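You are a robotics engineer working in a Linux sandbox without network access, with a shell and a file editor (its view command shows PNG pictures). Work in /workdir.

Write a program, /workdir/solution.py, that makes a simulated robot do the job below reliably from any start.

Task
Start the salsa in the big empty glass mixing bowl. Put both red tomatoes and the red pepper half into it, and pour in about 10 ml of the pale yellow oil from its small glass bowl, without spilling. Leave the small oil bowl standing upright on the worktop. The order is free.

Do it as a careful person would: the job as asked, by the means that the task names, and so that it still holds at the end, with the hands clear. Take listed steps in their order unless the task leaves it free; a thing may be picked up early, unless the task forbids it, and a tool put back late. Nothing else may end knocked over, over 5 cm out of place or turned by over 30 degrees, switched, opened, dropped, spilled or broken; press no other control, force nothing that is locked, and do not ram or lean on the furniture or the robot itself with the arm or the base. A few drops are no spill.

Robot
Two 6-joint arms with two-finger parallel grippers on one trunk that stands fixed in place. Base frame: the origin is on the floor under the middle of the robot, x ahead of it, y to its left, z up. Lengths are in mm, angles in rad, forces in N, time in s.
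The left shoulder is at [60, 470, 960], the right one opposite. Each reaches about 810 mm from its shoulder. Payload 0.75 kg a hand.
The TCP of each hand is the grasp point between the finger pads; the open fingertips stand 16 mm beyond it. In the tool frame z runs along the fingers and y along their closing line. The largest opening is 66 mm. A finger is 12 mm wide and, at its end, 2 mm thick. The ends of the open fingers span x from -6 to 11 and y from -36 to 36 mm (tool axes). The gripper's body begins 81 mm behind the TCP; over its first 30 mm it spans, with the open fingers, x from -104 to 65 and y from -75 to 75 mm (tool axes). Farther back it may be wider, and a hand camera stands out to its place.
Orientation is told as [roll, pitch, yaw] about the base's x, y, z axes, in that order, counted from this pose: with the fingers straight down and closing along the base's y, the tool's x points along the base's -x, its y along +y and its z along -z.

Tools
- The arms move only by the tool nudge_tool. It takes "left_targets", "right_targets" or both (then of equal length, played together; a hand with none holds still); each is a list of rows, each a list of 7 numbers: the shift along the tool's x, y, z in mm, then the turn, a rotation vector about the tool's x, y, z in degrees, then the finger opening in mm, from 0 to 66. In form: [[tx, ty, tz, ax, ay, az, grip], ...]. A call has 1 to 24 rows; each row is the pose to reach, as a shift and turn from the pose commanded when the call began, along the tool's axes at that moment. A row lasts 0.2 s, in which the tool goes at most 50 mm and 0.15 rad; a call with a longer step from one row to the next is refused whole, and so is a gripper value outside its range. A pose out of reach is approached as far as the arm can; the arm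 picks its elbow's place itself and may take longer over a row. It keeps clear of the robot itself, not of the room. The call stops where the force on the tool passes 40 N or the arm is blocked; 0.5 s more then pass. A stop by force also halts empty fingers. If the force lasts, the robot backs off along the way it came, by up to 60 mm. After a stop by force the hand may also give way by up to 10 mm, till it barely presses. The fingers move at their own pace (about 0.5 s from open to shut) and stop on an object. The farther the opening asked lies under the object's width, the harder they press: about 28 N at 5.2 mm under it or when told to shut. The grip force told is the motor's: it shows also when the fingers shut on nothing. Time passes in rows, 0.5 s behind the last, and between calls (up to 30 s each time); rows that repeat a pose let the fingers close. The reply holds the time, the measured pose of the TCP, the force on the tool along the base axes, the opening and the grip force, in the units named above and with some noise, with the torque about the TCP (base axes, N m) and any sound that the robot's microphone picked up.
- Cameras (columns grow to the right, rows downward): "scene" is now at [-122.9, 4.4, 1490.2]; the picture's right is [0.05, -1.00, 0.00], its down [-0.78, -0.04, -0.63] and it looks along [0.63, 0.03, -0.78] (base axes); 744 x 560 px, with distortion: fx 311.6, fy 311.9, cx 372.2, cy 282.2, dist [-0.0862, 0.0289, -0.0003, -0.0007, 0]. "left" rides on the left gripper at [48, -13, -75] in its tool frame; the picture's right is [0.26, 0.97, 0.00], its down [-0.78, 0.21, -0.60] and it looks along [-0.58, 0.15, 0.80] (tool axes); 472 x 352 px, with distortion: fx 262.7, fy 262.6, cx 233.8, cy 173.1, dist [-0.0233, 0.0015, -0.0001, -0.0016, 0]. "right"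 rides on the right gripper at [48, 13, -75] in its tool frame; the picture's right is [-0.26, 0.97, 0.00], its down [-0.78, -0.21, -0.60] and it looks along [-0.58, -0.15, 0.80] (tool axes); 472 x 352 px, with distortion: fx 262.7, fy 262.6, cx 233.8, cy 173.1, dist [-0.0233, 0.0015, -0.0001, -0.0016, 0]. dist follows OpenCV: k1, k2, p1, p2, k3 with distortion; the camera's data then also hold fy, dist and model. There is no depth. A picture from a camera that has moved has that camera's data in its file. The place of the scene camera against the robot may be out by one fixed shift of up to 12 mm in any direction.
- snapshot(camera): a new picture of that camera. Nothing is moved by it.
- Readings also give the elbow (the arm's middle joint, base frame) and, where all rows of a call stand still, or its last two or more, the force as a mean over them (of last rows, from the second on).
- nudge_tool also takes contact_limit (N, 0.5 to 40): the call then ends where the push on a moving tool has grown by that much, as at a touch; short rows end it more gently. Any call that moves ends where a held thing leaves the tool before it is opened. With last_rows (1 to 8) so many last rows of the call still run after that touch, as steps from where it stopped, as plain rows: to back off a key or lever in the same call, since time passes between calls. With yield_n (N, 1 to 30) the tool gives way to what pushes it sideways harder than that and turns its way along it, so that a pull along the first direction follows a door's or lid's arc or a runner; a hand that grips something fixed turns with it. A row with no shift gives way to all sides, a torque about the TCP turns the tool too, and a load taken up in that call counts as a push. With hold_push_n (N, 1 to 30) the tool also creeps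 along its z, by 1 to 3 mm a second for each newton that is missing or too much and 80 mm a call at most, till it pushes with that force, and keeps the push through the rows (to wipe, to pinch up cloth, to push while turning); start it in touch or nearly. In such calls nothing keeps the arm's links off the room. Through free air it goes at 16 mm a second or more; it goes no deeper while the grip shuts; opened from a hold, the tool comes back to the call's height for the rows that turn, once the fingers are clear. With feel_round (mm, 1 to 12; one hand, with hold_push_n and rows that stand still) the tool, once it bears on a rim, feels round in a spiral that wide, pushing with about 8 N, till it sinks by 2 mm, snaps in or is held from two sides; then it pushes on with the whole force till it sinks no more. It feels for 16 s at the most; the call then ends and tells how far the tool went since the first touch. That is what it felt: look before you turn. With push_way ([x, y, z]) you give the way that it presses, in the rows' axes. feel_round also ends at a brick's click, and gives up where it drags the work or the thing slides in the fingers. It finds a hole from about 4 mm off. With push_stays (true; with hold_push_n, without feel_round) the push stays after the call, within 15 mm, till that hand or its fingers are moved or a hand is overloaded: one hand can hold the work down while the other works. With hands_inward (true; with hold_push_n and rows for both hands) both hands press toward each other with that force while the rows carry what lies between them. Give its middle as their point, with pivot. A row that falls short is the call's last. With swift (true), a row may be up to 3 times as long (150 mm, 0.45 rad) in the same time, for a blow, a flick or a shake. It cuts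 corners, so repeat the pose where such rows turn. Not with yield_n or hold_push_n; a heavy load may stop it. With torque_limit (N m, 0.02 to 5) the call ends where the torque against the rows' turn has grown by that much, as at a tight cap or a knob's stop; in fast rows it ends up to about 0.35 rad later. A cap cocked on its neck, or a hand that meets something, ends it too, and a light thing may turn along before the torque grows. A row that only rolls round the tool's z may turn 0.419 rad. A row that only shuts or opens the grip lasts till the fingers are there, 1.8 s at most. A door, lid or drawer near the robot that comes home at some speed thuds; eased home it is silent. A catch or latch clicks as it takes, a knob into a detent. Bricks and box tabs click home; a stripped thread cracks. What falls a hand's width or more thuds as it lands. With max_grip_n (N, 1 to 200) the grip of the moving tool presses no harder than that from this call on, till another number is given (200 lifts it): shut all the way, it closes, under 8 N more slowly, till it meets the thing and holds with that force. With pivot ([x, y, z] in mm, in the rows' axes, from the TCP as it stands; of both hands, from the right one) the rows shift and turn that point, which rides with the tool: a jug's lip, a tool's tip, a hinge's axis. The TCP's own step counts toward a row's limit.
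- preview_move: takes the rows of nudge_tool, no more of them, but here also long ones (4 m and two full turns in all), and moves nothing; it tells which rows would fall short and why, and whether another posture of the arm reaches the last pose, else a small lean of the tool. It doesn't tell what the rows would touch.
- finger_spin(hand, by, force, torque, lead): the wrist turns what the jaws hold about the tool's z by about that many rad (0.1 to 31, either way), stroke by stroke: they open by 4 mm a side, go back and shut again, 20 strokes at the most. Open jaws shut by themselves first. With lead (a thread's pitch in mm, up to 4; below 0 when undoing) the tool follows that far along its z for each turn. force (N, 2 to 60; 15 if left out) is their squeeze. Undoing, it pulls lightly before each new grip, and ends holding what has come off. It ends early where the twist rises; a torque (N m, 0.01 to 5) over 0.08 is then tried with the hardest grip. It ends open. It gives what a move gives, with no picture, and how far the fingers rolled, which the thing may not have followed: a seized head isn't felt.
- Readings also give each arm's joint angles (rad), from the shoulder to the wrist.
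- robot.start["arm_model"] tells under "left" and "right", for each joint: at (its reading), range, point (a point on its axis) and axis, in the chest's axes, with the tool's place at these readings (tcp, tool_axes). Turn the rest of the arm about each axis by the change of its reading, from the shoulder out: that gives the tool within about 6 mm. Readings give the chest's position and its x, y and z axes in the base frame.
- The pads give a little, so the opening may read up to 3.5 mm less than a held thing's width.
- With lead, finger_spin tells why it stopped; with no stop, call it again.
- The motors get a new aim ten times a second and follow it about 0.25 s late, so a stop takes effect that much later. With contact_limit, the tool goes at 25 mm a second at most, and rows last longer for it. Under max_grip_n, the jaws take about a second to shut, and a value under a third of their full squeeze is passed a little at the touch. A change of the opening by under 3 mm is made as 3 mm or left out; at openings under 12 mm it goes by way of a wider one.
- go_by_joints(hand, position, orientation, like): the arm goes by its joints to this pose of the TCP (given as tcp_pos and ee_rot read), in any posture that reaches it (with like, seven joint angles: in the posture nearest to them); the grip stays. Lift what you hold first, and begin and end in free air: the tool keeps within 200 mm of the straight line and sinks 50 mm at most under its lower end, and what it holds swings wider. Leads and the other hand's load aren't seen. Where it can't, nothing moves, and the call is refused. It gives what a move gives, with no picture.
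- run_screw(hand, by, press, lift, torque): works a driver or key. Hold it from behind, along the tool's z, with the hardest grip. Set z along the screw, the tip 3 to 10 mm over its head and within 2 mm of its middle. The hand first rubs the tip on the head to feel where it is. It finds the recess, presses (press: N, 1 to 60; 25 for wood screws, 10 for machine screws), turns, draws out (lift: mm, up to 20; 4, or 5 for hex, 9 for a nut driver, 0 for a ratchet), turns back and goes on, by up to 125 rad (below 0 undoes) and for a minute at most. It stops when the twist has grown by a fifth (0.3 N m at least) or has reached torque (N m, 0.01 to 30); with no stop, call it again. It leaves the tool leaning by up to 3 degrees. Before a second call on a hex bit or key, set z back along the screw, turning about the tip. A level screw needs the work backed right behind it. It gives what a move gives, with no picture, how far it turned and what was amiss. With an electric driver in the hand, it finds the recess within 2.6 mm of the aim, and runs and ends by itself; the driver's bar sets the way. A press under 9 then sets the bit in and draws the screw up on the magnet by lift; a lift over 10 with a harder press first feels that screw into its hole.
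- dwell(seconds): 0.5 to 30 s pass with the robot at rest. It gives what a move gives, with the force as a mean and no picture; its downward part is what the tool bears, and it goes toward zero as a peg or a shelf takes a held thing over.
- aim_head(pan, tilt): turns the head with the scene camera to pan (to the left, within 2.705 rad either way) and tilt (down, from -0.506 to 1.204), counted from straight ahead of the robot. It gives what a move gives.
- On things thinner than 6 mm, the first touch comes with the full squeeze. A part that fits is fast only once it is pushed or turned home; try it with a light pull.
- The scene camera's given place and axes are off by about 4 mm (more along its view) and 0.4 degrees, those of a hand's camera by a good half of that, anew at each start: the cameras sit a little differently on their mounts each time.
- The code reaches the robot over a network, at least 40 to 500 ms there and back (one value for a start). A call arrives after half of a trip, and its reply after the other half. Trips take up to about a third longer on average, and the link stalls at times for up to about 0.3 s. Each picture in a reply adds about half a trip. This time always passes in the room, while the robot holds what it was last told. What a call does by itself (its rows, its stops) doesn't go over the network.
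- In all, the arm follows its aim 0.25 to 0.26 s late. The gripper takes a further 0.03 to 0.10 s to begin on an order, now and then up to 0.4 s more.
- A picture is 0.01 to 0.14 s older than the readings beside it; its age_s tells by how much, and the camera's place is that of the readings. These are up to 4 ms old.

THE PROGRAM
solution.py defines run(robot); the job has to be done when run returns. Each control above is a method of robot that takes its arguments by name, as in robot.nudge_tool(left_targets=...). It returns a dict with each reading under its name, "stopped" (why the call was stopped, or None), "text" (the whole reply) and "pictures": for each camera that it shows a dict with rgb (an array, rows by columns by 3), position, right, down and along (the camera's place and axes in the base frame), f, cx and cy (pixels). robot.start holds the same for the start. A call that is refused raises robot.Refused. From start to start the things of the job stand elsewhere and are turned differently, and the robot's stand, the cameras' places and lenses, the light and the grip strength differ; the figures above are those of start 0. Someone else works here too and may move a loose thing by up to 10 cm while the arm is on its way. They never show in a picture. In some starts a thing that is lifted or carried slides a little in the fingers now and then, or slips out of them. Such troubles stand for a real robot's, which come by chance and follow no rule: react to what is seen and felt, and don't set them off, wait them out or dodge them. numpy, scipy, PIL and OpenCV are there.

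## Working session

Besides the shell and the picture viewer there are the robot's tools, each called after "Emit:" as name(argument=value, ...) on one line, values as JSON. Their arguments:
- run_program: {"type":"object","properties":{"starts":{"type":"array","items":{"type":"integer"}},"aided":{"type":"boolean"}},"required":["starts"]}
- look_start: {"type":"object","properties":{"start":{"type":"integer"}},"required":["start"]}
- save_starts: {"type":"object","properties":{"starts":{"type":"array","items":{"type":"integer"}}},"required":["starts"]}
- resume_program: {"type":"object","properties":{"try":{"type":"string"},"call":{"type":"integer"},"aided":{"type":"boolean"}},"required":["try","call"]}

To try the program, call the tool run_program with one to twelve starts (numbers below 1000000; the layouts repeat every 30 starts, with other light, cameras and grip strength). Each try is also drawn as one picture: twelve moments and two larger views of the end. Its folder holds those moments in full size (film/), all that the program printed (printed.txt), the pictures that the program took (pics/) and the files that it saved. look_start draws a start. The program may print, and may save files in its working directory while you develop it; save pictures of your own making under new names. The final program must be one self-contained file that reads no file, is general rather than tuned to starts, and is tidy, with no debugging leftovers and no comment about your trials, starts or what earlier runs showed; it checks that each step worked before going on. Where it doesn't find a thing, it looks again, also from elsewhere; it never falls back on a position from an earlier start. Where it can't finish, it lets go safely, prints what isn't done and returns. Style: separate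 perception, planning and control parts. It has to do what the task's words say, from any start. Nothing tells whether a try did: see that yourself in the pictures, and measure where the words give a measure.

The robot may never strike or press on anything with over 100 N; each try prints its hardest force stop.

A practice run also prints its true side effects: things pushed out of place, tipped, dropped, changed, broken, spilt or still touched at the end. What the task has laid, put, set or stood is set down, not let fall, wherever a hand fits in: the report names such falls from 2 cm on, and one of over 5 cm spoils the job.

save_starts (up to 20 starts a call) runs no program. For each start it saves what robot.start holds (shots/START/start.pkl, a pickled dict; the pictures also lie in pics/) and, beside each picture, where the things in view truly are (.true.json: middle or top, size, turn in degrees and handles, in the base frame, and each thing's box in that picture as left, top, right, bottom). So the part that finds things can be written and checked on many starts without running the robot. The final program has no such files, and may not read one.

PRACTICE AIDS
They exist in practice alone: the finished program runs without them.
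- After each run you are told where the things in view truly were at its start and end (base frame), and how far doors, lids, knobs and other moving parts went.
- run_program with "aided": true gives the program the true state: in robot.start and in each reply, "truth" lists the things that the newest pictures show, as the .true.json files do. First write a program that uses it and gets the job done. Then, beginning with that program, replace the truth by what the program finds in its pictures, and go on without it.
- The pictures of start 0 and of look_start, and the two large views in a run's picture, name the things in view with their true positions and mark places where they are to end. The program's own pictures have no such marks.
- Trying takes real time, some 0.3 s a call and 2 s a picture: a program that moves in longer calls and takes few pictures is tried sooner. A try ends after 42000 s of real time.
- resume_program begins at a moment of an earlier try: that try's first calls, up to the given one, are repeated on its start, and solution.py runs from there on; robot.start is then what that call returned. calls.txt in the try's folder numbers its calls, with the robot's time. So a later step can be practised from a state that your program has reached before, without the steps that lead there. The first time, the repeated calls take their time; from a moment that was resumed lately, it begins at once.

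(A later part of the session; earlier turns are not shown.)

```bash
cd /workdir && cat src/b_view.py
```

```text
# ---------------------------------------------------------------- perception: pictures

def blur(image, sigma):
    return cv2.GaussianBlur(image, (0, 0), sigma)


def masked_blur(image, mask, sigma):
    mask = mask.astype(np.float32)
    return blur(image * mask, sigma) / (blur(mask, sigma) + 1e-4)


def plane_grid(low, high, step, z):
    x, y = np.meshgrid(np.arange(low[0], high[0], step), np.arange(low[1], high[1], step), indexing="ij")
    return np.stack([x, y, np.full(x.shape, float(z))], -1)


def peak_offset(before, at, after):
    bend = before - 2 * at + after
    return 0.5 * (before - after) / bend if bend < 0 else 0.0


class View:
    """One picture with its camera's pose."""

    def __init__(self, picture):
        self.rgb = picture["rgb"].astype(np.float32)
        # Greenness against the axis from lamp light to daylight: oil is above the worktop's value, red far below.
        self.tint = np.log(self.rgb + 8) @ np.float32([-0.6, 1.0, -0.4])
        self.grey = np.log(self.rgb.mean(2) + 8)
        axes = np.column_stack([picture["right"], picture["down"], picture["along"]])
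        self.pose = Pose(picture["position"], Rotation.from_matrix(axes).as_matrix())
        self.f = float(picture["f"])
        self.K = np.array([[self.f, 0, picture["cx"]], [0, picture.get("fy", self.f), picture["cy"]], [0, 0, 1]])
        self.dist = np.array(picture.get("dist", np.zeros(5)), float)
        smooth = blur(self.rgb.max(2), 2)
        lit = smooth > 0.42 * np.percentile(smooth, 85)
        self.free = cv2.erode(lit.astype(np.uint8), np.ones((5, 5), np.uint8)).astype(np.float32)

    def project(self, points):
        c = self.pose.inner(points)
        x, y = (np.clip(c[..., i] / np.maximum(c[..., 2], 1e-6), -2, 2) for i in (0, 1))
        k1, k2, p1, p2, k3 = self.dist
        r2 = x * x + y * y
        gain = 1 + r2 * (k1 + r2 * (k2 + r2 * k3))
        u = x * gain + 2 * p1 * x * y + p2 * (r2 + 2 * x * x)
        v = y * gain + 2 * p2 * x * y + p1 * (r2 + 2 * y * y)
        return np.stack([self.K[0, 0] * u + self.K[0, 2], self.K[1, 1] * v + self.K[1, 2]], -1)

    def rays(self, pixels):
        pixels = np.asarray(pixels, float)
        flat = cv2.undistortPointsIter(pixels.reshape(-1, 1, 2), self.K, self.dist, None, None, (3, 30, 1e-9))
        flat = flat.reshape(pixels.shape)
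        return unit(np.concatenate([flat, np.ones_like(flat[..., :1])], -1) @ self.pose.R.T)

    def on_plane(self, pixels, z):
        rays = self.rays(pixels)
        return self.pose.p + rays * (z - self.pose.p[2]) / np.minimum(rays[..., 2:], -1e-6)

    def sample(self, image, points, method=cv2.INTER_LINEAR):
        """The image's values at a two-dimensional array of points; 0 outside the picture."""
        pixels = self.project(points).astype(np.float32)
        return cv2.remap(image, pixels[..., 0], pixels[..., 1], method, borderMode=cv2.BORDER_CONSTANT)

    def shows(self, points):
        """Which points lie in the picture and not behind the robot's dark parts."""
        return self.sample(self.free, points) > 0.99


class Worktop:
    """A map of the worktop's speckle, in which a hand's camera finds its true pose."""

    STEP, HALF = 1.5, 16

    def __init__(self, view):
        self.points = plane_grid((120, -850), (1150, 850), self.STEP, TOP)
        self.known = view.shows(self.points)
        self.grain = self.grain_of(view.sample(view.grey, self.points, cv2.INTER_CUBIC), self.known, 0.5)

    @staticmethod
    def grain_of(grey, mask, fine):
        band = masked_blur(grey, mask, fine) - masked_blur(grey, mask, 3)
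        band /= np.sqrt(masked_blur(band * band, mask, 9) + 1e-5)
        return (np.clip(band, -2.5, 2.5) * mask).astype(np.float32)

    def matches(self, view, search, avoid):
        """Pairs of points: where the view's pose puts a patch of speckle, and where the map has it."""
        height = view.pose.p[2] - TOP
        far = 2.4 * height + 60
        middle = (view.pose.p[:2] - self.points[0, 0, :2]) / self.STEP
        i0, j0 = np.maximum(middle - far / self.STEP, 0).astype(int)
        i1, j1 = np.maximum(middle + far / self.STEP, 0).astype(int)
        points, grain = self.points[i0:i1, j0:j1], self.grain[i0:i1, j0:j1]
        half, edge = self.HALF, self.HALF + search
        if min(grain.shape) <= 2 * edge:
            return np.zeros((0, 3)), np.zeros((0, 3))
        rays = points - view.pose.p
        mask = view.shows(points) & (norm(rays) < far) & self.known[i0:i1, j0:j1]
        for centre, radius in avoid:
            mask &= norm(np.cross(unit(rays), centre - view.pose.p)) > radius
        grey = blur(view.grey, max(0.5, 0.5 * self.STEP * view.f / height))
        seen = self.grain_of(view.sample(grey, points), mask, 1.0)
        filled = cv2.boxFilter(mask.astype(np.float32), -1, (2 * half + 1,) * 2)
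        stride = int(np.clip(np.sqrt(mask.sum() / 300), 6, 30))
        here, there = [], []
        for i in range(edge, seen.shape[0] - edge, stride):
            for j in range(edge, seen.shape[1] - edge, stride):
                if filled[i, j] < 0.7:
                    continue
                fit = cv2.matchTemplate(grain[i - edge:i + edge + 1, j - edge:j + edge + 1],
                                        seen[i - half:i + half + 1, j - half:j + half + 1], cv2.TM_CCORR_NORMED)
                a, b = np.unravel_index(fit.argmax(), fit.shape)
                if 0 < min(a, b) and max(a, b) < 2 * search and fit[a, b] > (0.3 if search > 10 else 0.45):
                    shift = [a + peak_offset(*fit[a - 1:a + 2, b]) - search,
                             b + peak_offset(*fit[a, b - 1:b + 2]) - search, 0]
                    here.append(points[i, j])
                    there.append(points[i, j] + self.STEP * np.array(shift))
        return np.reshape(here, (-1, 3)), np.reshape(there, (-1, 3))

    def locate(self, view, rough, avoid=()):
        """Corrects the view's pose. Returns the correction's covariance, or None with the pose unchanged."""
        given = view.pose
        for search, tolerance in ([(36, 3.5)] if rough else []) + [(7, 1.5), (3, 1.0)]:
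            here, there = self.matches(view, search, avoid)
            good = cv2.findHomography(here[:, :2], there[:, :2], cv2.RANSAC, tolerance)[1] if len(here) > 15 else None
            if good is None or good.sum() < 15:
                view.pose = given
                return None
            good = good.ravel() > 0
            rays, there = view.pose.inner(here[good]), there[good]

            def misses(x):
                p, world = given.p + x[:3], rays @ (turn(x[3:]) @ given.R).T
                hits = p + world * (TOP - p[2]) / world[:, 2:]
                return np.r_[(hits - there)[:, :2].ravel() / 0.5, x[:3] / 20, x[3:] / 0.1]

            fit = least_squares(misses, np.zeros(6), loss="soft_l1", x_scale=[1, 1, 1, 0.005, 0.005, 0.005])
            view.pose = Pose(given.p + fit.x[:3], turn(fit.x[3:]) @ given.R)
        return 12 * np.linalg.inv(fit.jac.T @ fit.jac)


def fingertips(view, camera_on_tool, mirror):
    """Pairs of an open fingertip's place on the tool and the pixel at which the picture shows it."""
    outlines = np.array([[(14.9, -42, -10.5), (8.2, -33.2, 16), (-0.7, -33.2, 16), (-12.6, -37, -6)],
                         [(14.5, 42, -8.9), (8.7, 33.4, 16), (-1.1, 33, 16), (-11.8, 37, -24.1)]]) * [1, mirror, 1]
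    half, search = 28, 16
    dark = np.clip((np.log(0.5 * np.percentile(view.rgb.mean(2), 85) + 8) - view.grey) / 0.5 + 0.5, 0, 1)
    pairs = []
    for outline in outlines:
        tip = outline[1:3].mean(0)
        pixels = view.project(view.pose.outer(camera_on_tool.inner(np.vstack([outline, tip]))))
        u, v = np.round(pixels[4]).astype(int)
        shape = np.zeros((8 * (2 * half + 1),) * 2, np.float32)
        cv2.fillPoly(shape, [np.round((pixels[:4] - (u, v) + half + 0.5) * 8 - 0.5).astype(np.int32)], 1.0)
        shape = cv2.resize(shape, None, fx=1 / 8, fy=1 / 8, interpolation=cv2.INTER_AREA)
        window = cv2.getRectSubPix(dark.astype(np.float32), (2 * (half + search) + 1,) * 2, (float(u), float(v)))
        fit = cv2.matchTemplate(window, shape, cv2.TM_CCOEFF_NORMED)
        a, b = np.unravel_index(fit.argmax(), fit.shape)
        if fit[a, b] > 0.85 and 0 < min(a, b) and max(a, b) < 2 * search:
            shift = [b + peak_offset(*fit[a, b - 1:b + 2]) - search, a + peak_offset(*fit[a - 1:a + 2, b]) - search]
            pairs.append((tip, pixels[4] + shift))
    return pairs


class Calibration:
    """A Kalman filter for the gap between an arm's readings and its pose on the worktop's map.

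    Its state: six joint offsets, the map's shift, turn and scale, and the shift and turn of the camera on its mount.
    """

    SPREAD = np.r_[0.02, 0.01, 0.01, 0.05, 0.05, 0.03, [10.0] * 3, [0.007] * 3, 0.015, 1.6, 1.6, 3.0, [0.004] * 3]
    DRIFT = np.r_[[0.001] * 6, [0.8] * 3, [0.0] * 10]
    NOISE = np.r_[[0.4] * 3, [0.0015] * 3]
    MIDDLE = np.array([450.0, 0.0, TOP])

    def __init__(self, chain, mount):
        self.chain, self.mount = chain, mount
        self.x, self.cov, self.count = np.zeros(19), np.diag(self.SPREAD ** 2), 0

    def on_map(self, pose):
        R = turn(self.x[9:12])
        return Pose(self.MIDDLE + self.x[6:9] + self.scale() * R @ (pose.p - self.MIDDLE), R @ pose.R)

    def tool(self, q):
        return self.on_map(self.chain.forward(q + self.x[:6])[0])

    def shoulder(self):
        return self.on_map(Pose(self.chain.shoulder, np.eye(3))).p

    def scale(self):
        return 1 + self.x[12]

    def reach(self):
        return self.chain.reach * self.scale()

    def joints(self, pose, q=None):
        """The readings (near q, if given) at which the tool truly has this pose, or None."""
        R = turn(self.x[9:12]).T
        plain = Pose(self.MIDDLE + R @ (pose.p - self.MIDDLE - self.x[6:9]) / self.scale(), R @ pose.R)
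        q = self.chain.posture(plain) if q is None else self.chain.inverse(plain, q + self.x[:6])
        return None if q is None else q - self.x[:6]

    def camera_on_tool(self):
        return self.mount @ Pose(self.x[13:16], turn(self.x[16:19]))

    def camera(self, q):
        return self.tool(q) @ self.camera_on_tool()

    def learn(self, q, seen, seen_cov):
        expected = self.camera(q)
        _, axes, points = self.chain.forward(q + self.x[:6])
        lever, none = expected.p - self.MIDDLE, np.zeros((3, 3))
        H = np.block([[np.cross(axes, expected.p - points).T, np.eye(3), np.cross(np.eye(3), lever).T,
                       lever[:, None], expected.R, none],
                      [axes.T, none, np.eye(3), np.zeros((3, 1)), none, expected.R]])
        miss = np.r_[seen.p - expected.p, turn_of(seen.R @ expected.R.T)]
        self.cov = self.cov + np.diag(self.DRIFT ** 2)
        self.update(H, miss, seen_cov + np.diag(self.NOISE ** 2))
        self.count += 1

    def learn_fingertip(self, view, tip, pixel):
        def shown(x):
            return view.project(view.pose.outer((self.mount @ Pose(x[:3], turn(x[3:]))).inner(tip)))

        H = np.zeros((2, 19))
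        H[:, 13:] = np.column_stack([(shown(self.x[13:] + step) - shown(self.x[13:])) / 1e-4 for step in 1e-4 * np.eye(6)])
        self.update(H, pixel - shown(self.x[13:]), np.eye(2) * 1.2 ** 2)

    def update(self, H, miss, noise):
        gain = self.cov @ H.T @ np.linalg.inv(H @ self.cov @ H.T + noise)
        self.x, self.cov = self.x + gain @ miss, (np.eye(19) - gain @ H) @ self.cov
```

```bash
cd /workdir && cat src/c_find.py
```

```text
# ---------------------------------------------------------------- perception: the things of the job

ZONE = np.array([[200.0, -540.0], [830.0, 480.0]])     # the part of the worktop that the hands can reach
MOVED = 130.0                                          # how far a thing may have been moved between two looks
TOMATO_RADIUS = 23.5
PEPPER_HEIGHT = 29.0
BIG_RIM, BIG_HEIGHT = 102.0, 98.0
SMALL_RIM, SMALL_HEIGHT = 39.5, 38.0


def in_zone(point):
    return bool(np.all(point[:2] > ZONE[0]) and np.all(point[:2] < ZONE[1]))


def in_sight(view, centre):
    return view.shows(centre + 42 * heading(np.arange(16)[None] * np.pi / 8)).mean() > 0.8


def disc_kernel(inner, outer, step):
    n = int(outer / step) + 1
    x, y = np.mgrid[-n:n + 1, -n:n + 1] * step
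    return x, y, ((np.hypot(x, y) >= inner) & (np.hypot(x, y) <= outer)).astype(np.float32)


def convolve(image, kernel):
    return cv2.filter2D(image.astype(np.float32), -1, kernel, borderType=cv2.BORDER_CONSTANT)


def fit_circle(points, centre, radius, scale):
    fit = least_squares(lambda x: norm(points[:, :2] - x[:2]) - x[2], [centre[0], centre[1], radius],
                        loss="cauchy", f_scale=scale)
    return at_height(fit.x, centre[2]), fit.x[2], np.abs(fit.fun)


def find_mixing_bowl(views, last=None):
    """The middle of the big bowl's foot, from the edges that run round its rim; or None. Where it was last is favoured."""
    step = 2.0
    points = plane_grid(ZONE[0] - BIG_RIM, ZONE[1] + BIG_RIM, step, TOP + BIG_HEIGHT)
    x, y, _ = disc_kernel(0, BIG_RIM + 8, step)
    ring = np.exp(-0.5 * ((np.hypot(x, y) - BIG_RIM) / 2.5) ** 2)
    ring /= ring.sum()
    twice = 2 * np.arctan2(y, x)
    score, cover = 0.0, 0.0
    for view in views:
        seen = cv2.erode(view.shows(points).astype(np.uint8), np.ones((3, 3), np.uint8)) > 0
        if not seen.any():
            continue
        grey = blur(view.grey, max(0.3, 0.4 * step * view.f / (view.pose.p[2] - TOP)))
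        gx, gy = np.gradient(blur(view.sample(grey, points, cv2.INTER_CUBIC), 0.5))
        energy = blur(gx * gx + gy * gy, 1)
        weight = seen / (energy + 2 * np.median(energy[seen]) + 1e-9)
        score += convolve(blur(gx * gx - gy * gy, 1) * weight, ring * np.cos(twice))
        score += convolve(blur(2 * gx * gy, 1) * weight, ring * np.sin(twice))
        cover += convolve(seen, ring)
    if not np.any(cover):
        return None
    score /= np.maximum(cover, 0.8 * cover.max())
    if last is not None:
        distance = norm((points - last)[..., :2])
        score += 0.08 * (distance < 7) - 0.1 * (distance > MOVED)
    best = np.unravel_index(score.argmax(), score.shape)
    rival = score[norm(points - points[best]) > 30].max()
    return at_height(points[best], TOP) if score[best] > max(0.25, 1.2 * rival) else None


def spot_oil(view, not_at, last=None):
    """Roughly where a pale yellow disc lies on bare worktop, near where it was last and outside the given circles; or None."""
    step = 2.0
    points = plane_grid(ZONE[0] - 60, ZONE[1] + 60, step, TOP + 15)
    seen = view.shows(points)
    if not seen.any():
        return None
    tint = view.sample(blur(view.tint, 1), points)
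    tint -= masked_blur(tint, seen & (np.abs(tint - np.median(tint[seen])) < 0.05), 30)
    oily = np.clip(tint / 0.06, 0, 1) * seen

    def share(mask, inner, outer):
        kernel = disc_kernel(inner, outer, step)[2]
        return convolve(mask, kernel) / np.maximum(convolve(seen, kernel), 0.6 * kernel.sum())

    score = share(oily * (tint < 0.3), 0, 27) - 2 * share(oily, 38, 60)
    for centre, radius in not_at:
        score[norm((points - centre)[..., :2]) < radius] = 0
    if last is not None:
        score[norm(points - last) > MOVED] = 0
    best = np.unravel_index(score.argmax(), score.shape)
    return points[best] if score[best] > 0.45 and in_zone(points[best]) else None


def oil_level(radius):
    """The oil's height over the small bowl's foot when its surface has this radius."""
    return 16.1 + (radius - 32.45) / 0.68


def oil_volume(radius):
    return 28.0 + np.pi * (radius ** 3 - 32.45 ** 3) / (3 * 0.68) / 1000


def oil_edge(view, centre, radius, reach):
    """Points near the circle where the oil's tint ends."""
    angles, step = np.linspace(0, 2 * np.pi, 120, endpoint=False), 0.2
    offsets = np.arange(-reach - 2, reach + 2, step)
    points = centre + heading(angles)[:, None] * (radius + offsets)[:, None]
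    tint = np.pad(view.sample(view.tint, points), ((6, 6), (0, 0)), mode="wrap")
    fall = -np.gradient(cv2.GaussianBlur(tint, (0, 0), sigmaX=3, sigmaY=1)[6:-6], axis=1) / step
    edge = []
    for angle, row, seen in zip(angles, fall, view.shows(points)):
        k = 10 + row[10:-10].argmax()
        if seen[max(k - 8, 0):k + 9].all() and row[k] > max(0.012, row[k - 1], row[k + 1]):
            edge.append(centre + heading(angle) * (radius + offsets[k] + step * peak_offset(*row[k - 1:k + 2])))
    return np.reshape(edge, (-1, 3))


def measure_oil(view, rough, scale):
    """The standing small bowl's foot, the radius of the oil in it, and the share of its edge that was seen; or None."""
    centre, radius = rough, 31.0
    for reach in (9, 4, 2, 1.5):
        centre = view.on_plane(view.project(centre), TOP + scale * oil_level(radius / scale))
        edge = oil_edge(view, centre, radius, reach)
        if len(edge) < 30:
            return None
        centre, radius, misses = fit_circle(edge, centre, radius, reach / 6)
        if not 22 < radius < 38:
            return None
    share = np.sum(misses < 0.5) / 120
    return (at_height(centre, TOP), radius, share) if share > 0.3 else None


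class Vegetable:
    """A red thing: its kind, its middle, and its outline from above."""

    def __init__(self, kind, centre, outline):
        self.kind, self.centre, self.outline = kind, centre, outline


def redness(view):
    ratio = blur(np.log((view.rgb[..., 0] + 8) / (view.rgb[..., 1] + 8)), 0.6)
    return ratio - np.median(ratio[view.free > 0])


def red_patches(view, points):
    """Which of a grid's points look red."""
    red = view.sample(redness(view), points) > 0.55
    return cv2.morphologyEx(red.astype(np.uint8), cv2.MORPH_OPEN, np.ones((3, 3), np.uint8)) > 0


def round_things(outline, tolerance):
    """The middles of tomato-sized circles that follow most of their length along a flat outline."""
    found = []
    for start in outline[::max(1, len(outline) // 10)]:
        guess = at_height(start + TOMATO_RADIUS * unit(outline.mean(0) - start), 0)
        near = outline[norm(outline - guess[:2]) < 1.35 * TOMATO_RADIUS]
        centre, radius, _ = fit_circle(near, guess, TOMATO_RADIUS, tolerance)
        rim = outline[np.abs(norm(outline - centre[:2]) - radius) < tolerance] - centre[:2]
        sectors = len(set(np.floor(np.arctan2(rim[:, 1], rim[:, 0]) / (np.pi / 12))))
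        if sectors >= 17 and abs(radius - TOMATO_RADIUS) < 3.5 and all(norm(centre - other) > 20 for other in found):
            found.append(centre)
    return found


def find_vegetables(view):
    """The tomatoes and the pepper half in a picture."""
    ratio, found = redness(view), []
    mask = cv2.morphologyEx((ratio > 0.55).astype(np.uint8), cv2.MORPH_OPEN, np.ones((3, 3), np.uint8))
    mask = cv2.morphologyEx(mask, cv2.MORPH_CLOSE, np.ones((3, 3), np.uint8))
    for contour in cv2.findContours(mask, cv2.RETR_EXTERNAL, cv2.CHAIN_APPROX_NONE)[0]:
        pixels = contour[:, 0].astype(float)
        centre = view.on_plane(pixels.mean(0), TOP + 22)
        if len(pixels) < 16 or not in_zone(centre):
            continue
        pixels += 0.5 * unit(pixels - pixels.mean(0) + 1e-6)
        # The outline as seen square on, in mm at the thing's distance.
        sight, rays = unit(centre - view.pose.p), view.rays(pixels)
        across = unit(np.cross(sight, view.pose.R[:, 1]))
        frame = Pose(centre, np.column_stack([across, np.cross(sight, across), sight]))
        flat = frame.inner(view.pose.p + rays * (norm(centre - view.pose.p) / (rays @ sight))[:, None])[:, :2]
        size = np.sqrt(cv2.contourArea(flat.astype(np.float32)) / np.pi)
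        around = view.on_plane(view.project(frame.outer(np.c_[1.3 * flat, np.zeros(len(flat))])), TOP)[None]
        seen = view.shows(around)
        if not 18 < size < 45 or not seen.any() or np.percentile(view.sample(ratio, around)[seen], 30) > 0.2:
            continue
        balls = round_things(flat, 0.7 + 0.25 * norm(centre - view.pose.p) / view.f)
        if len(balls) == 2 or (balls and size < 1.13 * TOMATO_RADIUS):
            for ball in balls:
                middle = view.on_plane(view.project(frame.outer(ball)), TOP + 22)
                found.append(Vegetable("tomato", middle, middle + TOMATO_RADIUS * heading(np.arange(24) * np.pi / 12)))
        elif size > 24:
            outline = view.on_plane(pixels, TOP + PEPPER_HEIGHT)
            # From aside the near flank shows below the cut face; take it off the outline.
            away = unit(at_height(sight, 0))
            facing = np.clip(-2 * unit(outline - outline.mean(0)) @ away, 0, 1)
            outline += facing[:, None] * away * 24 * (-1 / sight[2] - 1)
            moments = cv2.moments(outline[:, :2].astype(np.float32))
            middle = np.array([moments["m10"] / moments["m00"], moments["m01"] / moments["m00"], TOP + PEPPER_HEIGHT])
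            found.append(Vegetable("pepper half", middle, outline))
    return found


def vegetable_shift(view, points):
    """How far, on the level, a red thing lies from these points on its skin; None if it is not near them."""
    centre, reach, half = points.mean(0), 16, 56
    grid = plane_grid(centre - half - reach, centre + half + reach + 0.5, 1.0, centre[2])
    red = red_patches(view, grid)
    evidence = red.astype(np.float32) - (view.shows(grid) & ~red)
    outline = (view.on_plane(view.project(points), centre[2]) - centre + half)[:, 1::-1]
    expected = cv2.fillConvexPoly(np.zeros((2 * half + 1,) * 2, np.float32), cv2.convexHull(np.round(outline).astype(np.int32)), 1)
    pattern = 2 * expected - cv2.dilate(expected, cv2.getStructuringElement(cv2.MORPH_ELLIPSE, (13, 13)))
    fit = blur(cv2.matchTemplate(evidence, pattern, cv2.TM_CCORR), 1.5)
    best = np.array(np.unravel_index(fit.argmax(), fit.shape))
    seen = cv2.matchTemplate(np.abs(evidence), np.abs(pattern), cv2.TM_CCORR)[tuple(best)]
    if fit.max() < 0.55 * seen or seen < 0.35 * expected.sum() or np.abs(best - reach).max() == reach:
        return None
    return at_height(best - reach, 0)


def bowl_contents(view, bowl):
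    """The red area in the mixing bowl, and the middles of balls that cover it, counted from the bowl's foot."""
    points = plane_grid(bowl - 90, bowl + 90, 2.0, TOP + 28)
    red = red_patches(view, points) & (norm((points - bowl)[..., :2]) < 80)
    depth, balls = 2 * cv2.distanceTransform(red.astype(np.uint8), cv2.DIST_L2, 5), []
    while depth.max() > 12:
        balls.append(points[np.unravel_index(blur(depth, 1).argmax(), depth.shape)] - bowl)
        depth[norm(points - bowl - balls[-1]) < 26] = 0
    return 4.0 * red.sum(), balls


class Survey:
    """Where the things of the job are, by the newest pictures that show them."""

    def __init__(self, robot):
        self.robot = robot
        robot.aim_head(pan=0.0, tilt=0.75)
        self.scene = self.from_head()
        self.worktop = Worktop(self.scene)
        self.bowl, self.oil, self.vegetables, self.not_oil = None, None, [], []

    def from_head(self):
        return View(self.robot.snapshot(camera="scene")["pictures"]["scene"])

    def update(self, *hand_views, holding=None):
        """Takes in a new picture from the head, and those given. Tells whether they show the mixing bowl."""
        self.scene = self.from_head()
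        views = [*hand_views, self.scene]
        bowl = find_mixing_bowl(views if self.bowl is None else views[-1:], self.bowl)
        if bowl is not None:
            self.bowl = bowl
        if self.bowl is not None and holding != "oil bowl":
            self.update_oil(views)
        if self.bowl is not None and holding in (None, "oil bowl"):
            self.update_vegetables(views)
        return bowl is not None

    def update_oil(self, views):
        not_at = [(self.bowl, BIG_RIM)] + [(spot, 40) for spot in self.not_oil]
        spots = (spot_oil(view, not_at, self.oil) for view in views if self.oil is None or in_sight(view, self.oil))
        self.oil = next((spot for spot in spots if spot is not None), self.oil)

    def update_vegetables(self, views):
        hidden = [thing for thing in self.vegetables if not any(in_sight(view, thing.centre) for view in views)]
        self.vegetables = []
        for thing in sum(map(find_vegetables, views), []) + hidden:
            outside = norm((thing.centre - self.bowl)[:2]) > 78
            if outside and all(norm(thing.centre - other.centre) > 35 for other in self.vegetables):
                self.vegetables.append(thing)
```

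```bash
cd /workdir && cat src/d_plan.py
```

```text
# ---------------------------------------------------------------- planning: shapes and obstacles

BOWL_FLOOR = TOP + 6
SAFE = TOP + BIG_HEIGHT + 20     # things travel above this height
PAD = np.array([3.3, 0.0, 0.0])  # the middle between the finger pads, on the tool
BALL = PAD + [0.0, 0.0, 6.0]     # the middle of a held tomato, on the tool


def along(corners, spacing):
    """Points on the lines from corner to corner."""
    corners = np.array(corners, float)
    return np.vstack([np.linspace(a, b, int(norm(b - a) / spacing) + 2) for a, b in zip(corners, corners[1:])])


def rings(levels, count=16):
    return np.vstack([radius * heading(np.arange(count) * 2 * np.pi / count) + height * UP for radius, height in levels])


@lru_cache(None)
def hand_shape(opening, mirror):
    """Points on the hand's outline, in the tool's frame."""
    finger = [(16, -1, 9, 36), (0, -7, 11, 41), (-20, -14, 17, 49), (-40, -21, 25, 59), (-55, -27, 29, 62), (-72, -23, 21, 60)]
    parts = [along([(level[edge], side * (level[3] - (OPEN - opening) / 2), level[0]) for level in finger], 10)
             for edge in (1, 2) for side in (-1, 1)]
    boxes = [(-23, 23, -76, 76, (-79, -99)), (-30, 30, -30, 30, (-79,)), (38, 62, 2, 22, (-72, -92)),
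             (-112, -60, -23, 23, (-96, -136)), (-42, 25, -25, 25, (-99, -135)), (-28, 28, -28, 28, (-165, -200))]
    for x0, x1, y0, y1, levels in boxes:
        parts += [along([(x0, y0, z), (x1, y0, z), (x1, y1, z), (x0, y1, z), (x0, y0, z)], 16) for z in levels]
    return np.unique(np.vstack(parts), axis=0) * [1, mirror, 1]


def vegetable_shape(thing):
    """Points on a vegetable as it lies."""
    if thing.kind == "tomato":
        return thing.centre + 24.5 * rings([(np.cos(a), 0.92 * np.sin(a)) for a in np.linspace(-1.5, 1.5, 7)], 10)
    outline = thing.outline[::max(1, len(thing.outline) // 16)] - thing.centre
    return thing.centre + np.vstack([outline * share - UP * depth for share, depth in ((1, 0), (0.9, 13), (0.6, 24), (0.25, 28))])


SMALL_BOWL_SHAPE = rings([(25, 0), (33, 12), (38, 26), (41, 29), (41, 38)])


class Room:
    """What a hand has to keep clear of: the mixing bowl's wall, and lumps given as (middle, radius, top)."""

    WALL = np.array([(0, 3), (48, 3), (60, 11), (73, 26), (83, 41), (90, 56), (95, 72), (97, 80), (100, 84), (100, 96)])
    GAPS = cv2.distanceTransform(cv2.polylines(np.ones((300, 300), np.uint8), [WALL.astype(np.int32)], False, 0),
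                                 cv2.DIST_L2, 5) - 3

    def __init__(self, bowl, lumps=()):
        self.bowl = bowl
        self.lumps = np.array([(*centre[:2], radius, top) for centre, radius, top in lumps]).reshape(-1, 4)

    def without(self, point):
        return Room(self.bowl, [(lump, lump[2], lump[3]) for lump in self.lumps if norm(lump[:2] - point[:2]) > 25])

    def clearance(self, points):
        """The least gap between these points and any obstacle; below 0 where they meet one."""
        points = points[points[:, 2] < SAFE]
        if len(points) == 0:
            return 20.0
        radius = np.hypot(points[:, 0] - self.bowl[0], points[:, 1] - self.bowl[1])
        gap = self.GAPS[np.clip(points[:, 2] - TOP + 0.5, 0, 299).astype(int), np.minimum(radius + 0.5, 299).astype(int)].min()
        if len(self.lumps):
            aside = norm(points[:, None, :2] - self.lumps[:, :2]) - self.lumps[:, 2]
            gap = min(gap, np.maximum(aside, points[:, None, 2] - self.lumps[:, 3]).min())
        return float(gap)

    def resting_heights(self, contents, places, shapes, margin):
        """How low each shape's origin can come over each place, over the bowl and the balls that lie in it."""
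        grid = plane_grid(self.bowl - 250, self.bowl + 250, 2, 0)[..., :2]
        profile = TOP + np.where(self.GAPS < margin, np.arange(300)[:, None], 0).max(0)
        floor = profile[np.minimum(norm(grid - self.bowl[:2]) + 0.5, 299).astype(int)]
        for ball in contents:
            rise = (TOMATO_RADIUS + margin / 2) ** 2 - norm(grid - ball[:2]) ** 2
            floor = np.maximum(floor, (ball[2] + np.sqrt(np.abs(rise))) * (rise > 0))
        heights = []
        for place in places:
            cells = np.clip((place[:, None, :2] + shapes[..., :2] - grid[0, 0]) / 2 + 0.5, 0, 249).astype(int)
            heights.append((floor[cells[..., 0], cells[..., 1]] - shapes[..., 2]).max(1))
        return np.array(heights)

    def cost(self, way, shape, wanted=10.0):
        """What it costs to move the shape along the way: nothing with the wanted gap, everything with none."""
        gap = self.clearance(way[-1].outer(shape))
        if gap > 0:
            for pose in subdivide(way, 15, 0.15):
                gap = min(gap, self.clearance(pose.outer(shape)))
        return np.inf if gap <= 0 else (max(0.0, wanted - gap) / 4) ** 2


def subdivide(way, step, swing):
    poses = [way[0]]
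    for a, b in zip(way, way[1:]):
        distance, angle = a.gap(b)
        count = int(max(distance / step, angle / swing)) + 1
        poses += [a.toward(b, (k + 1) / count) for k in range(count)]
    return poses


# ---------------------------------------------------------------- planning: ways of one hand

def cheapest(costs, complete, tries=20000):
    """The best plan, or None. complete(index, spare) gives a candidate's extra cost and plan, or None."""
    best, best_cost = None, np.inf
    for flat in np.argsort(costs, axis=None)[:tries]:
        index = np.unravel_index(flat, costs.shape)
        if costs[index] >= best_cost - 0.1:
            break
        result = complete(*index, best_cost - costs[index])
        if result:
            best_cost, best = costs[index] + result[0], result[1]
    return best


class Grasp:
    """How to take a thing: the way in, the way out, the opening, and the thing's shape on the tool."""

    def __init__(self, way_in, way_out, opening, shape):
        self.way_in, self.way_out, self.opening, self.shape = way_in, way_out, opening, shape
        self.pose = way_in[-1]

    def place(self):
        return self.pose.outer(self.shape).mean(0)

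    def shifted(self, shift):
        return Grasp(*([pose.shifted(shift) for pose in way] for way in (self.way_in, self.way_out)), self.opening, self.shape)


class Release:
    """How to lay a thing into the mixing bowl: the way in, the pose in which to let go, and how far it then drops."""

    def __init__(self, way_in, pose, fall):
        self.way_in, self.pose, self.fall = way_in, pose, fall


class Planner:
    """Searches for poses and ways that one arm can reach and that keep clear of the room."""

    LEANS = (0.15, 0.3, 0.42, 0.54, 0.66, 0.78, 0.9, 1.0)

    def __init__(self, calibration, mirror):
        self.calibration, self.chain, self.mirror = calibration, calibration.chain, mirror
        # The reach that is left unused: in a stretched arm the joints' friction reads as a force that stops it.
        self.spare = 25.0
        turns = [(0.0, 0.0)] + [(side, lean) for lean in self.LEANS for side in np.arange(-6, 6) * np.pi / 6]
        self.axes = np.array([tool_axes(side, lean, side - twist) for side, lean in turns for twist in np.arange(-7, 8) * 0.39])

    def azimuth(self, point):
        return bearing(point - self.calibration.shoulder())

    def axes_at(self, point):
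        return turn(UP * self.azimuth(point)) @ self.axes

    def strain(self, places, axes):
        """How awkward tool poses are: leaning, twisted or near the end of the arm's reach. Infinite beyond it."""
        arm = places + axes @ self.chain.wrist - self.calibration.shoulder()
        spare = self.calibration.reach() - norm(arm)
        side = np.cross(UP, unit(arm * [1, 1, 0]))
        lean = np.arccos(np.clip(-axes[..., 2, 2], -1, 1))
        twist = np.arctan2(np.sum(axes[..., 0] * side, -1), np.sum(axes[..., 1] * side, -1))
        cost = (lean / 0.6) ** 2 + (np.sum(axes[..., 2] * side, -1) / 0.6) ** 2 + (twist / 1.8) ** 2
        return np.where(spare > self.spare, cost + (np.maximum(55 - spare, 0) / 22) ** 2, np.inf)

    def spare_reach(self, pose):
        return self.calibration.reach() - norm(pose.outer(self.chain.wrist) - self.calibration.shoulder())

    def within_reach(self, pose, spare):
        """The pose, drawn level toward the shoulder until that much of the arm's reach is left."""
        arm = pose.outer(self.chain.wrist) - self.calibration.shoulder()
        allowed = np.sqrt(max((self.calibration.reach() - spare) ** 2 - arm[2] ** 2, 0))
        return pose.shifted(-unit(at_height(arm, 0)) * max(0.0, norm(arm[:2]) - allowed))

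    def lifted(self, pose, height):
        """A pose that much higher, in which the arm is not stretched farther than is easy, or than it was."""
        return self.within_reach(pose.shifted(UP * height), np.clip(self.spare_reach(pose), self.spare, 45))

    def raised(self, pose, shape):
        return self.lifted(pose, max(0.0, SAFE - pose.outer(shape)[:, 2].min()))

    def can_follow(self, way):
        q = None
        for pose in subdivide(way, 60, 0.4):
            q = self.calibration.joints(pose, q)
            if q is None or not self.chain.allows(q, 0.07) or q[4] < 0.25:
                return False
        return True

    def crossing(self, q, goal, shape):
        """Poses from these readings to the goal's posture, on a way by the joints that stays high."""
        end = self.calibration.joints(goal)
        if end is None:
            raise Trouble("a pose is out of reach")
        shares = np.linspace(0, 1, int(np.abs(end - q).max() / 0.15) + 3)
        for arch in np.arange(0, 0.5, 0.05):
            way = [self.calibration.tool(q + t * (end - q) - np.eye(6)[1] * arch * np.sin(np.pi * t)) for t in shares]
            lowest = [pose.outer(shape)[:, 2].min() for pose in way]
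            if min(lowest) > min(lowest[0], lowest[-1], SAFE) - 3:
                break
        return way[1:-1] + [goal]

    def viewpoint(self, room, target, slant=(0, 0)):
        """A high pose from which the camera sees the target between the open fingers, from above or at a slant."""
        camera, hand, axes = self.calibration.camera_on_tool(), hand_shape(OPEN, self.mirror), self.axes_at(target)
        sights = axes @ camera.R @ unit(np.array([0, -0.33, 1]))
        drop = ((camera.p - hand) @ axes[:, 2].T).max(0)
        distances = np.maximum(205, (SAFE + drop - target[2]) / np.maximum(-sights[:, 2], 0.1))
        places = target - sights * distances[:, None] - axes @ camera.p
        costs = self.strain(places, axes) + 12 * norm(sights - [*slant, -1]) ** 2

        def complete(i, spare):
            line = target - sights[i] * np.arange(30, 150, 8)[:, None]
            extra = 0 if room is None else np.clip(25 - Room(room.bowl).clearance(line), 0, 25) / 10
            pose = Pose(places[i], axes[i])
            return (extra, pose) if extra < spare and self.can_follow([pose]) else None

        return cheapest(costs, complete)

    def complete_grasp(self, room, pose, opening, back, body, spare):
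        """The extra cost and the Grasp that end at this pose, or None. The body is the thing's shape as it lies."""
        hand = hand_shape(opening, self.mirror)
        if pose.outer(hand)[:, 2].min() < TOP + 3 or room.clearance(pose.outer(hand)) <= 0:
            return None
        near = pose.shifted(-back * pose.R[:, 2])
        way_in = [self.raised(near, hand), near, pose]
        cost = room.cost(way_in, hand)
        if cost >= spare:
            return None
        # What stands under the mixing bowl's rim is first drawn out from under it.
        overhang = max(0.0, BIG_RIM + 12 - norm((body - room.bowl)[:, :2]).min())
        free = pose.shifted(12 * UP + overhang * unit(at_height(body.mean(0) - room.bowl, 0)))
        shape = pose.inner(body)
        loaded = np.vstack([hand, shape])
        way_out = [pose, free, self.raised(free, loaded)]
        cost += room.cost(way_out[1:], loaded, 6)
        if cost >= spare or not self.can_follow(way_in + way_out[1:]):
            return None
        return cost, Grasp(way_in, way_out, opening, shape)

    def grasp_vegetable(self, room, thing):
        if thing.kind == "tomato":
            axes = self.axes_at(thing.centre)
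            middles, costs = thing.centre + 3 * UP - 3 * axes[:, :, 2], (axes[:, 2, 1] / 0.35) ** 2
        else:
            options = [(middle, tool_axes(angle + flip - np.pi / 2, lean), cost)
                       for middle, angle, cost in spans(thing) for flip in (0, np.pi) for lean in np.arange(-0.9, 0.91, 0.15)]
            if not options:
                return None
            middles, axes, costs = map(np.array, zip(*options))
        places, body = middles - axes @ PAD, vegetable_shape(thing)
        return cheapest(costs + self.strain(places, axes),
                        lambda i, spare: self.complete_grasp(room, Pose(places[i], axes[i]), OPEN, 52, body, spare))

    def release(self, room, contents, shape, opening):
        """The Release that lays the held shape lowest into the mixing bowl, or None."""
        hand, axes = hand_shape(opening, self.mirror), self.axes_at(room.bowl)
        axes = axes[self.strain(room.bowl + 50 * UP - 45 * heading(self.azimuth(room.bowl)), axes) < 6]
        spots = np.vstack([rings([(radius, 0)], max(1, radius // 3)) for radius in (0, 16, 26, 34, 42, 50)])
        places = room.bowl + spots[:, None] - axes @ shape.mean(0)
        for points, margin, first in ((shape, 3, True), (hand[hand[:, 2] > -140], 6, False)):
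            heights = room.resting_heights(contents, places, points @ axes.transpose(0, 2, 1), margin)
            places[..., 2] = heights if first else np.maximum(places[..., 2], heights)
        falls = places[..., 2] + (shape @ axes[:, 2].T).min(0) - BOWL_FLOOR
        # The first thing goes to one side, which leaves room for the others.
        aside = norm(spots - 40 * heading(self.azimuth(room.bowl) + 1.1 * self.mirror)) / 16
        costs = (falls / 8) ** 2 + 0.4 * self.strain(places, axes) + (norm(spots) / 60 if len(contents) else aside)[:, None] ** 2
        loaded = np.vstack([hand, shape])

        def complete(k, i, spare):
            pose = Pose(places[k, i], axes[i])
            way = [self.raised(pose, loaded), self.lifted(pose, 35), pose]
            cost = room.cost(way[:2] + [way[1].toward(pose, 0.8)], loaded, 6)
            return (cost, Release(way[:2], pose, falls[k, i])) if cost < spare and self.can_follow(way) else None

        return cheapest(np.where(falls < 44, costs, np.inf), complete, 1500)

    def meeting(self, other, bowl, ball):
        """Poses near the mixing bowl in which this hand offers the ball on its tool and the other takes it; or None."""
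        offer = tool_axes(self.mirror * np.pi / 2, 1.0, self.mirror * np.pi / 2)
        take = tool_axes(other.mirror * np.pi / 2, 1.0, np.pi)
        spots = np.linspace(at_height(bowl, SAFE + 45), [300, 0, SAFE + 45], 16)
        costs = self.strain(spots - offer @ ball, offer) + other.strain(spots - take @ BALL, take) + norm(spots - spots[0]) / 60

        def complete(i, spare):
            poses = Pose(spots[i] - offer @ ball, offer), Pose(spots[i] - take @ BALL, take)
            return (0, poses) if self.can_follow(poses[:1]) and other.can_follow(poses[1:]) else None

        return cheapest(costs, complete)

    def free_place(self, room):
        """A Grasp, to be run backward, that lays a tomato on a free spot on this arm's side of the mixing bowl; or None."""
        for offset in plane_grid((0, 170), (90, 330), 40, 22).reshape(-1, 3):
            ball = Vegetable("tomato", room.bowl + offset * [1, -self.mirror, 1], None)
            grasp = room.clearance(vegetable_shape(ball)) > 10 and self.grasp_vegetable(room, ball)
            if grasp:
                return grasp
        return None

    def pinch(self, room, foot, tilt):
        """A Grasp of the small bowl by its wall, from which it can be poured into the mixing bowl."""
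        options = []
        for side in self.azimuth(foot) + np.arange(24) * np.pi / 12:
            outward = heading(side)
            fingers, closing = -np.cos(0.3) * UP - np.sin(0.3) * outward, np.cos(0.3) * outward - np.sin(0.3) * UP
            square = np.column_stack([np.cross(self.mirror * closing, fingers), self.mirror * closing, fingers])
            pad = foot + SMALL_HEIGHT * UP + 40.3 * outward + 8 * fingers
            for slant in (0, 0.25, -0.25, 0.5, -0.5, 0.75, -0.75):
                axes = turn(closing * slant) @ square
                options.append((pad - axes @ (PAD + [0, 0, 8]), axes, (slant / 0.25) ** 2))
        places, axes, costs = map(np.array, zip(*options))

        def complete(i, spare):
            result = self.complete_grasp(room, Pose(places[i], axes[i]), 22, 40, foot + SMALL_BOWL_SHAPE, spare)
            if result:
                grasp = result[1]
                if self.pour(room, grasp.way_out[-1], grasp.pose.inverse() @ Pose(foot, np.eye(3)), tilt):
                    return result
            return None

        return cheapest(costs + self.strain(places, axes), complete)

    def put_back(self, room, grasp):
        """The Grasp, run backward, that sets its thing down on the nearest free spot; or None."""
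        for shift in rings([(0, 0)], 1).tolist() + rings([(25, 0), (50, 0), (75, 0)], 12).tolist():
            pose = grasp.pose.shifted(shift)
            body = pose.outer(grasp.shape)
            result = room.clearance(body) > 0 and self.complete_grasp(room, pose, grasp.opening, 45, body, np.inf)
            if result:
                return result[1]
        return None

    def pour(self, room, start, held, tilt):
        """A Pour for the small bowl that sits on the tool as held, carried upright from the start pose."""
        loaded = np.vstack([hand_shape(4, self.mirror), held.outer(SMALL_BOWL_SHAPE)])
        pinched, outward = bearing(held.inner(PAD)), turn(UP * self.azimuth(room.bowl))
        sides = [(side, ((abs(side) - 1.9) / 0.5) ** 2 + 1.5 * (side < 0)) for side in (1.55, 1.9, 2.3, 2.7, -1.55, -1.9, -2.3)]
        spots = np.vstack([rings([(radius, height)], max(1, radius // 5)) for radius in (0, 25, 42)
                           for height in (108, 122, 138)]) @ outward.T
        pours, costs = [], []
        for side, cost in sides:
            spout = held @ Pose(np.zeros(3), turn(UP * (pinched + self.mirror * side)))
            for swing in np.arange(-12, 13) * 0.2:
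                pours.append(Pour(spout, bearing(start.R @ spout.R[:, 0]) + swing, room.bowl))
                costs.append(cost + (swing / 2) ** 2)
        strain = 0
        for angle in (0.3, tilt + 0.12):
            poses = [pour.pose(angle) for pour in pours]
            strain += 0.5 * self.strain(spots[:, None] + [pose.p for pose in poses], np.array([pose.R for pose in poses]))
        costs = strain + costs + ((norm(spots[:, :2]) / 35) ** 2 + ((spots[:, 2] - 108) / 20) ** 2)[:, None]

        def complete(k, i, spare):
            pour = Pour(pours[i].spout, pours[i].direction, room.bowl + spots[k])
            if room.clearance(pour.pose(tilt).outer(loaded)) <= 0:
                return None
            pour.way_in = [self.raised(pour.pose(0), loaded), self.lifted(pour.pose(0.15), 20), pour.pose(0.3)]
            way = pour.way_in + pour.tilting(0.3, tilt + 0.12)
            cost = room.cost(way, loaded, 12)
            return (cost, pour) if cost < spare and self.can_follow([start] + way) else None

        return cheapest(costs, complete, 3000)


class Pour:
    """Tool poses that tilt the small bowl about its lip. The spout is the bowl's pose on the tool, x toward the lip."""

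    def __init__(self, spout, direction, lip):
        self.spout, self.direction, self.lip, self.way_in = spout, direction, lip, []

    def pose(self, tilt):
        axes = turn(UP * self.direction) @ turn([0, tilt, 0])
        return Pose(self.lip - axes @ [SMALL_RIM, 0, SMALL_HEIGHT], axes) @ self.spout.inverse()

    def tilting(self, start, end):
        return [self.pose(tilt) for tilt in np.linspace(start, end, int(abs(end - start) / 0.12) + 2)[1:]]


def pouring_tilt(volume):
    """The tilt at which the small bowl keeps just this much oil."""
    return np.radians(np.interp(volume, [2, 6.5, 10, 14.6, 20.5, 28, 38, 50], [65, 55, 50, 45, 40, 35, 30, 25]))


def spans(thing):
    """Where the fingers can close across an outline: the middle, the closing line's bearing, and a cost."""
    outline = along(np.vstack([thing.outline, thing.outline[:1]]), 1.0) - thing.centre
    for angle in np.arange(0, np.pi, 0.13):
        closing, aside = heading(angle), heading(angle + np.pi / 2)
        depth, offset = outline @ closing, outline @ aside
        for shift in np.arange(-12, 13, 3):
            strips = [depth[np.abs(offset - shift - nudge) < 8] for nudge in (-3, 0, 3)]
            if min(map(len, strips)) == 0:
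                continue
            ends = np.array([(strip.min(), strip.max()) for strip in strips])
            width, slopes = ends[1, 1] - ends[1, 0], (ends[2] - ends[0]) / 6
            if 30 < width < OPEN - 4:
                cost = (max(width - 52, 0) / 4) ** 2 + np.sum((slopes / 0.25) ** 2) + (shift / 9) ** 2
                yield thing.centre + closing * ends[1].mean() + aside * shift - 3 * UP, angle, cost
```

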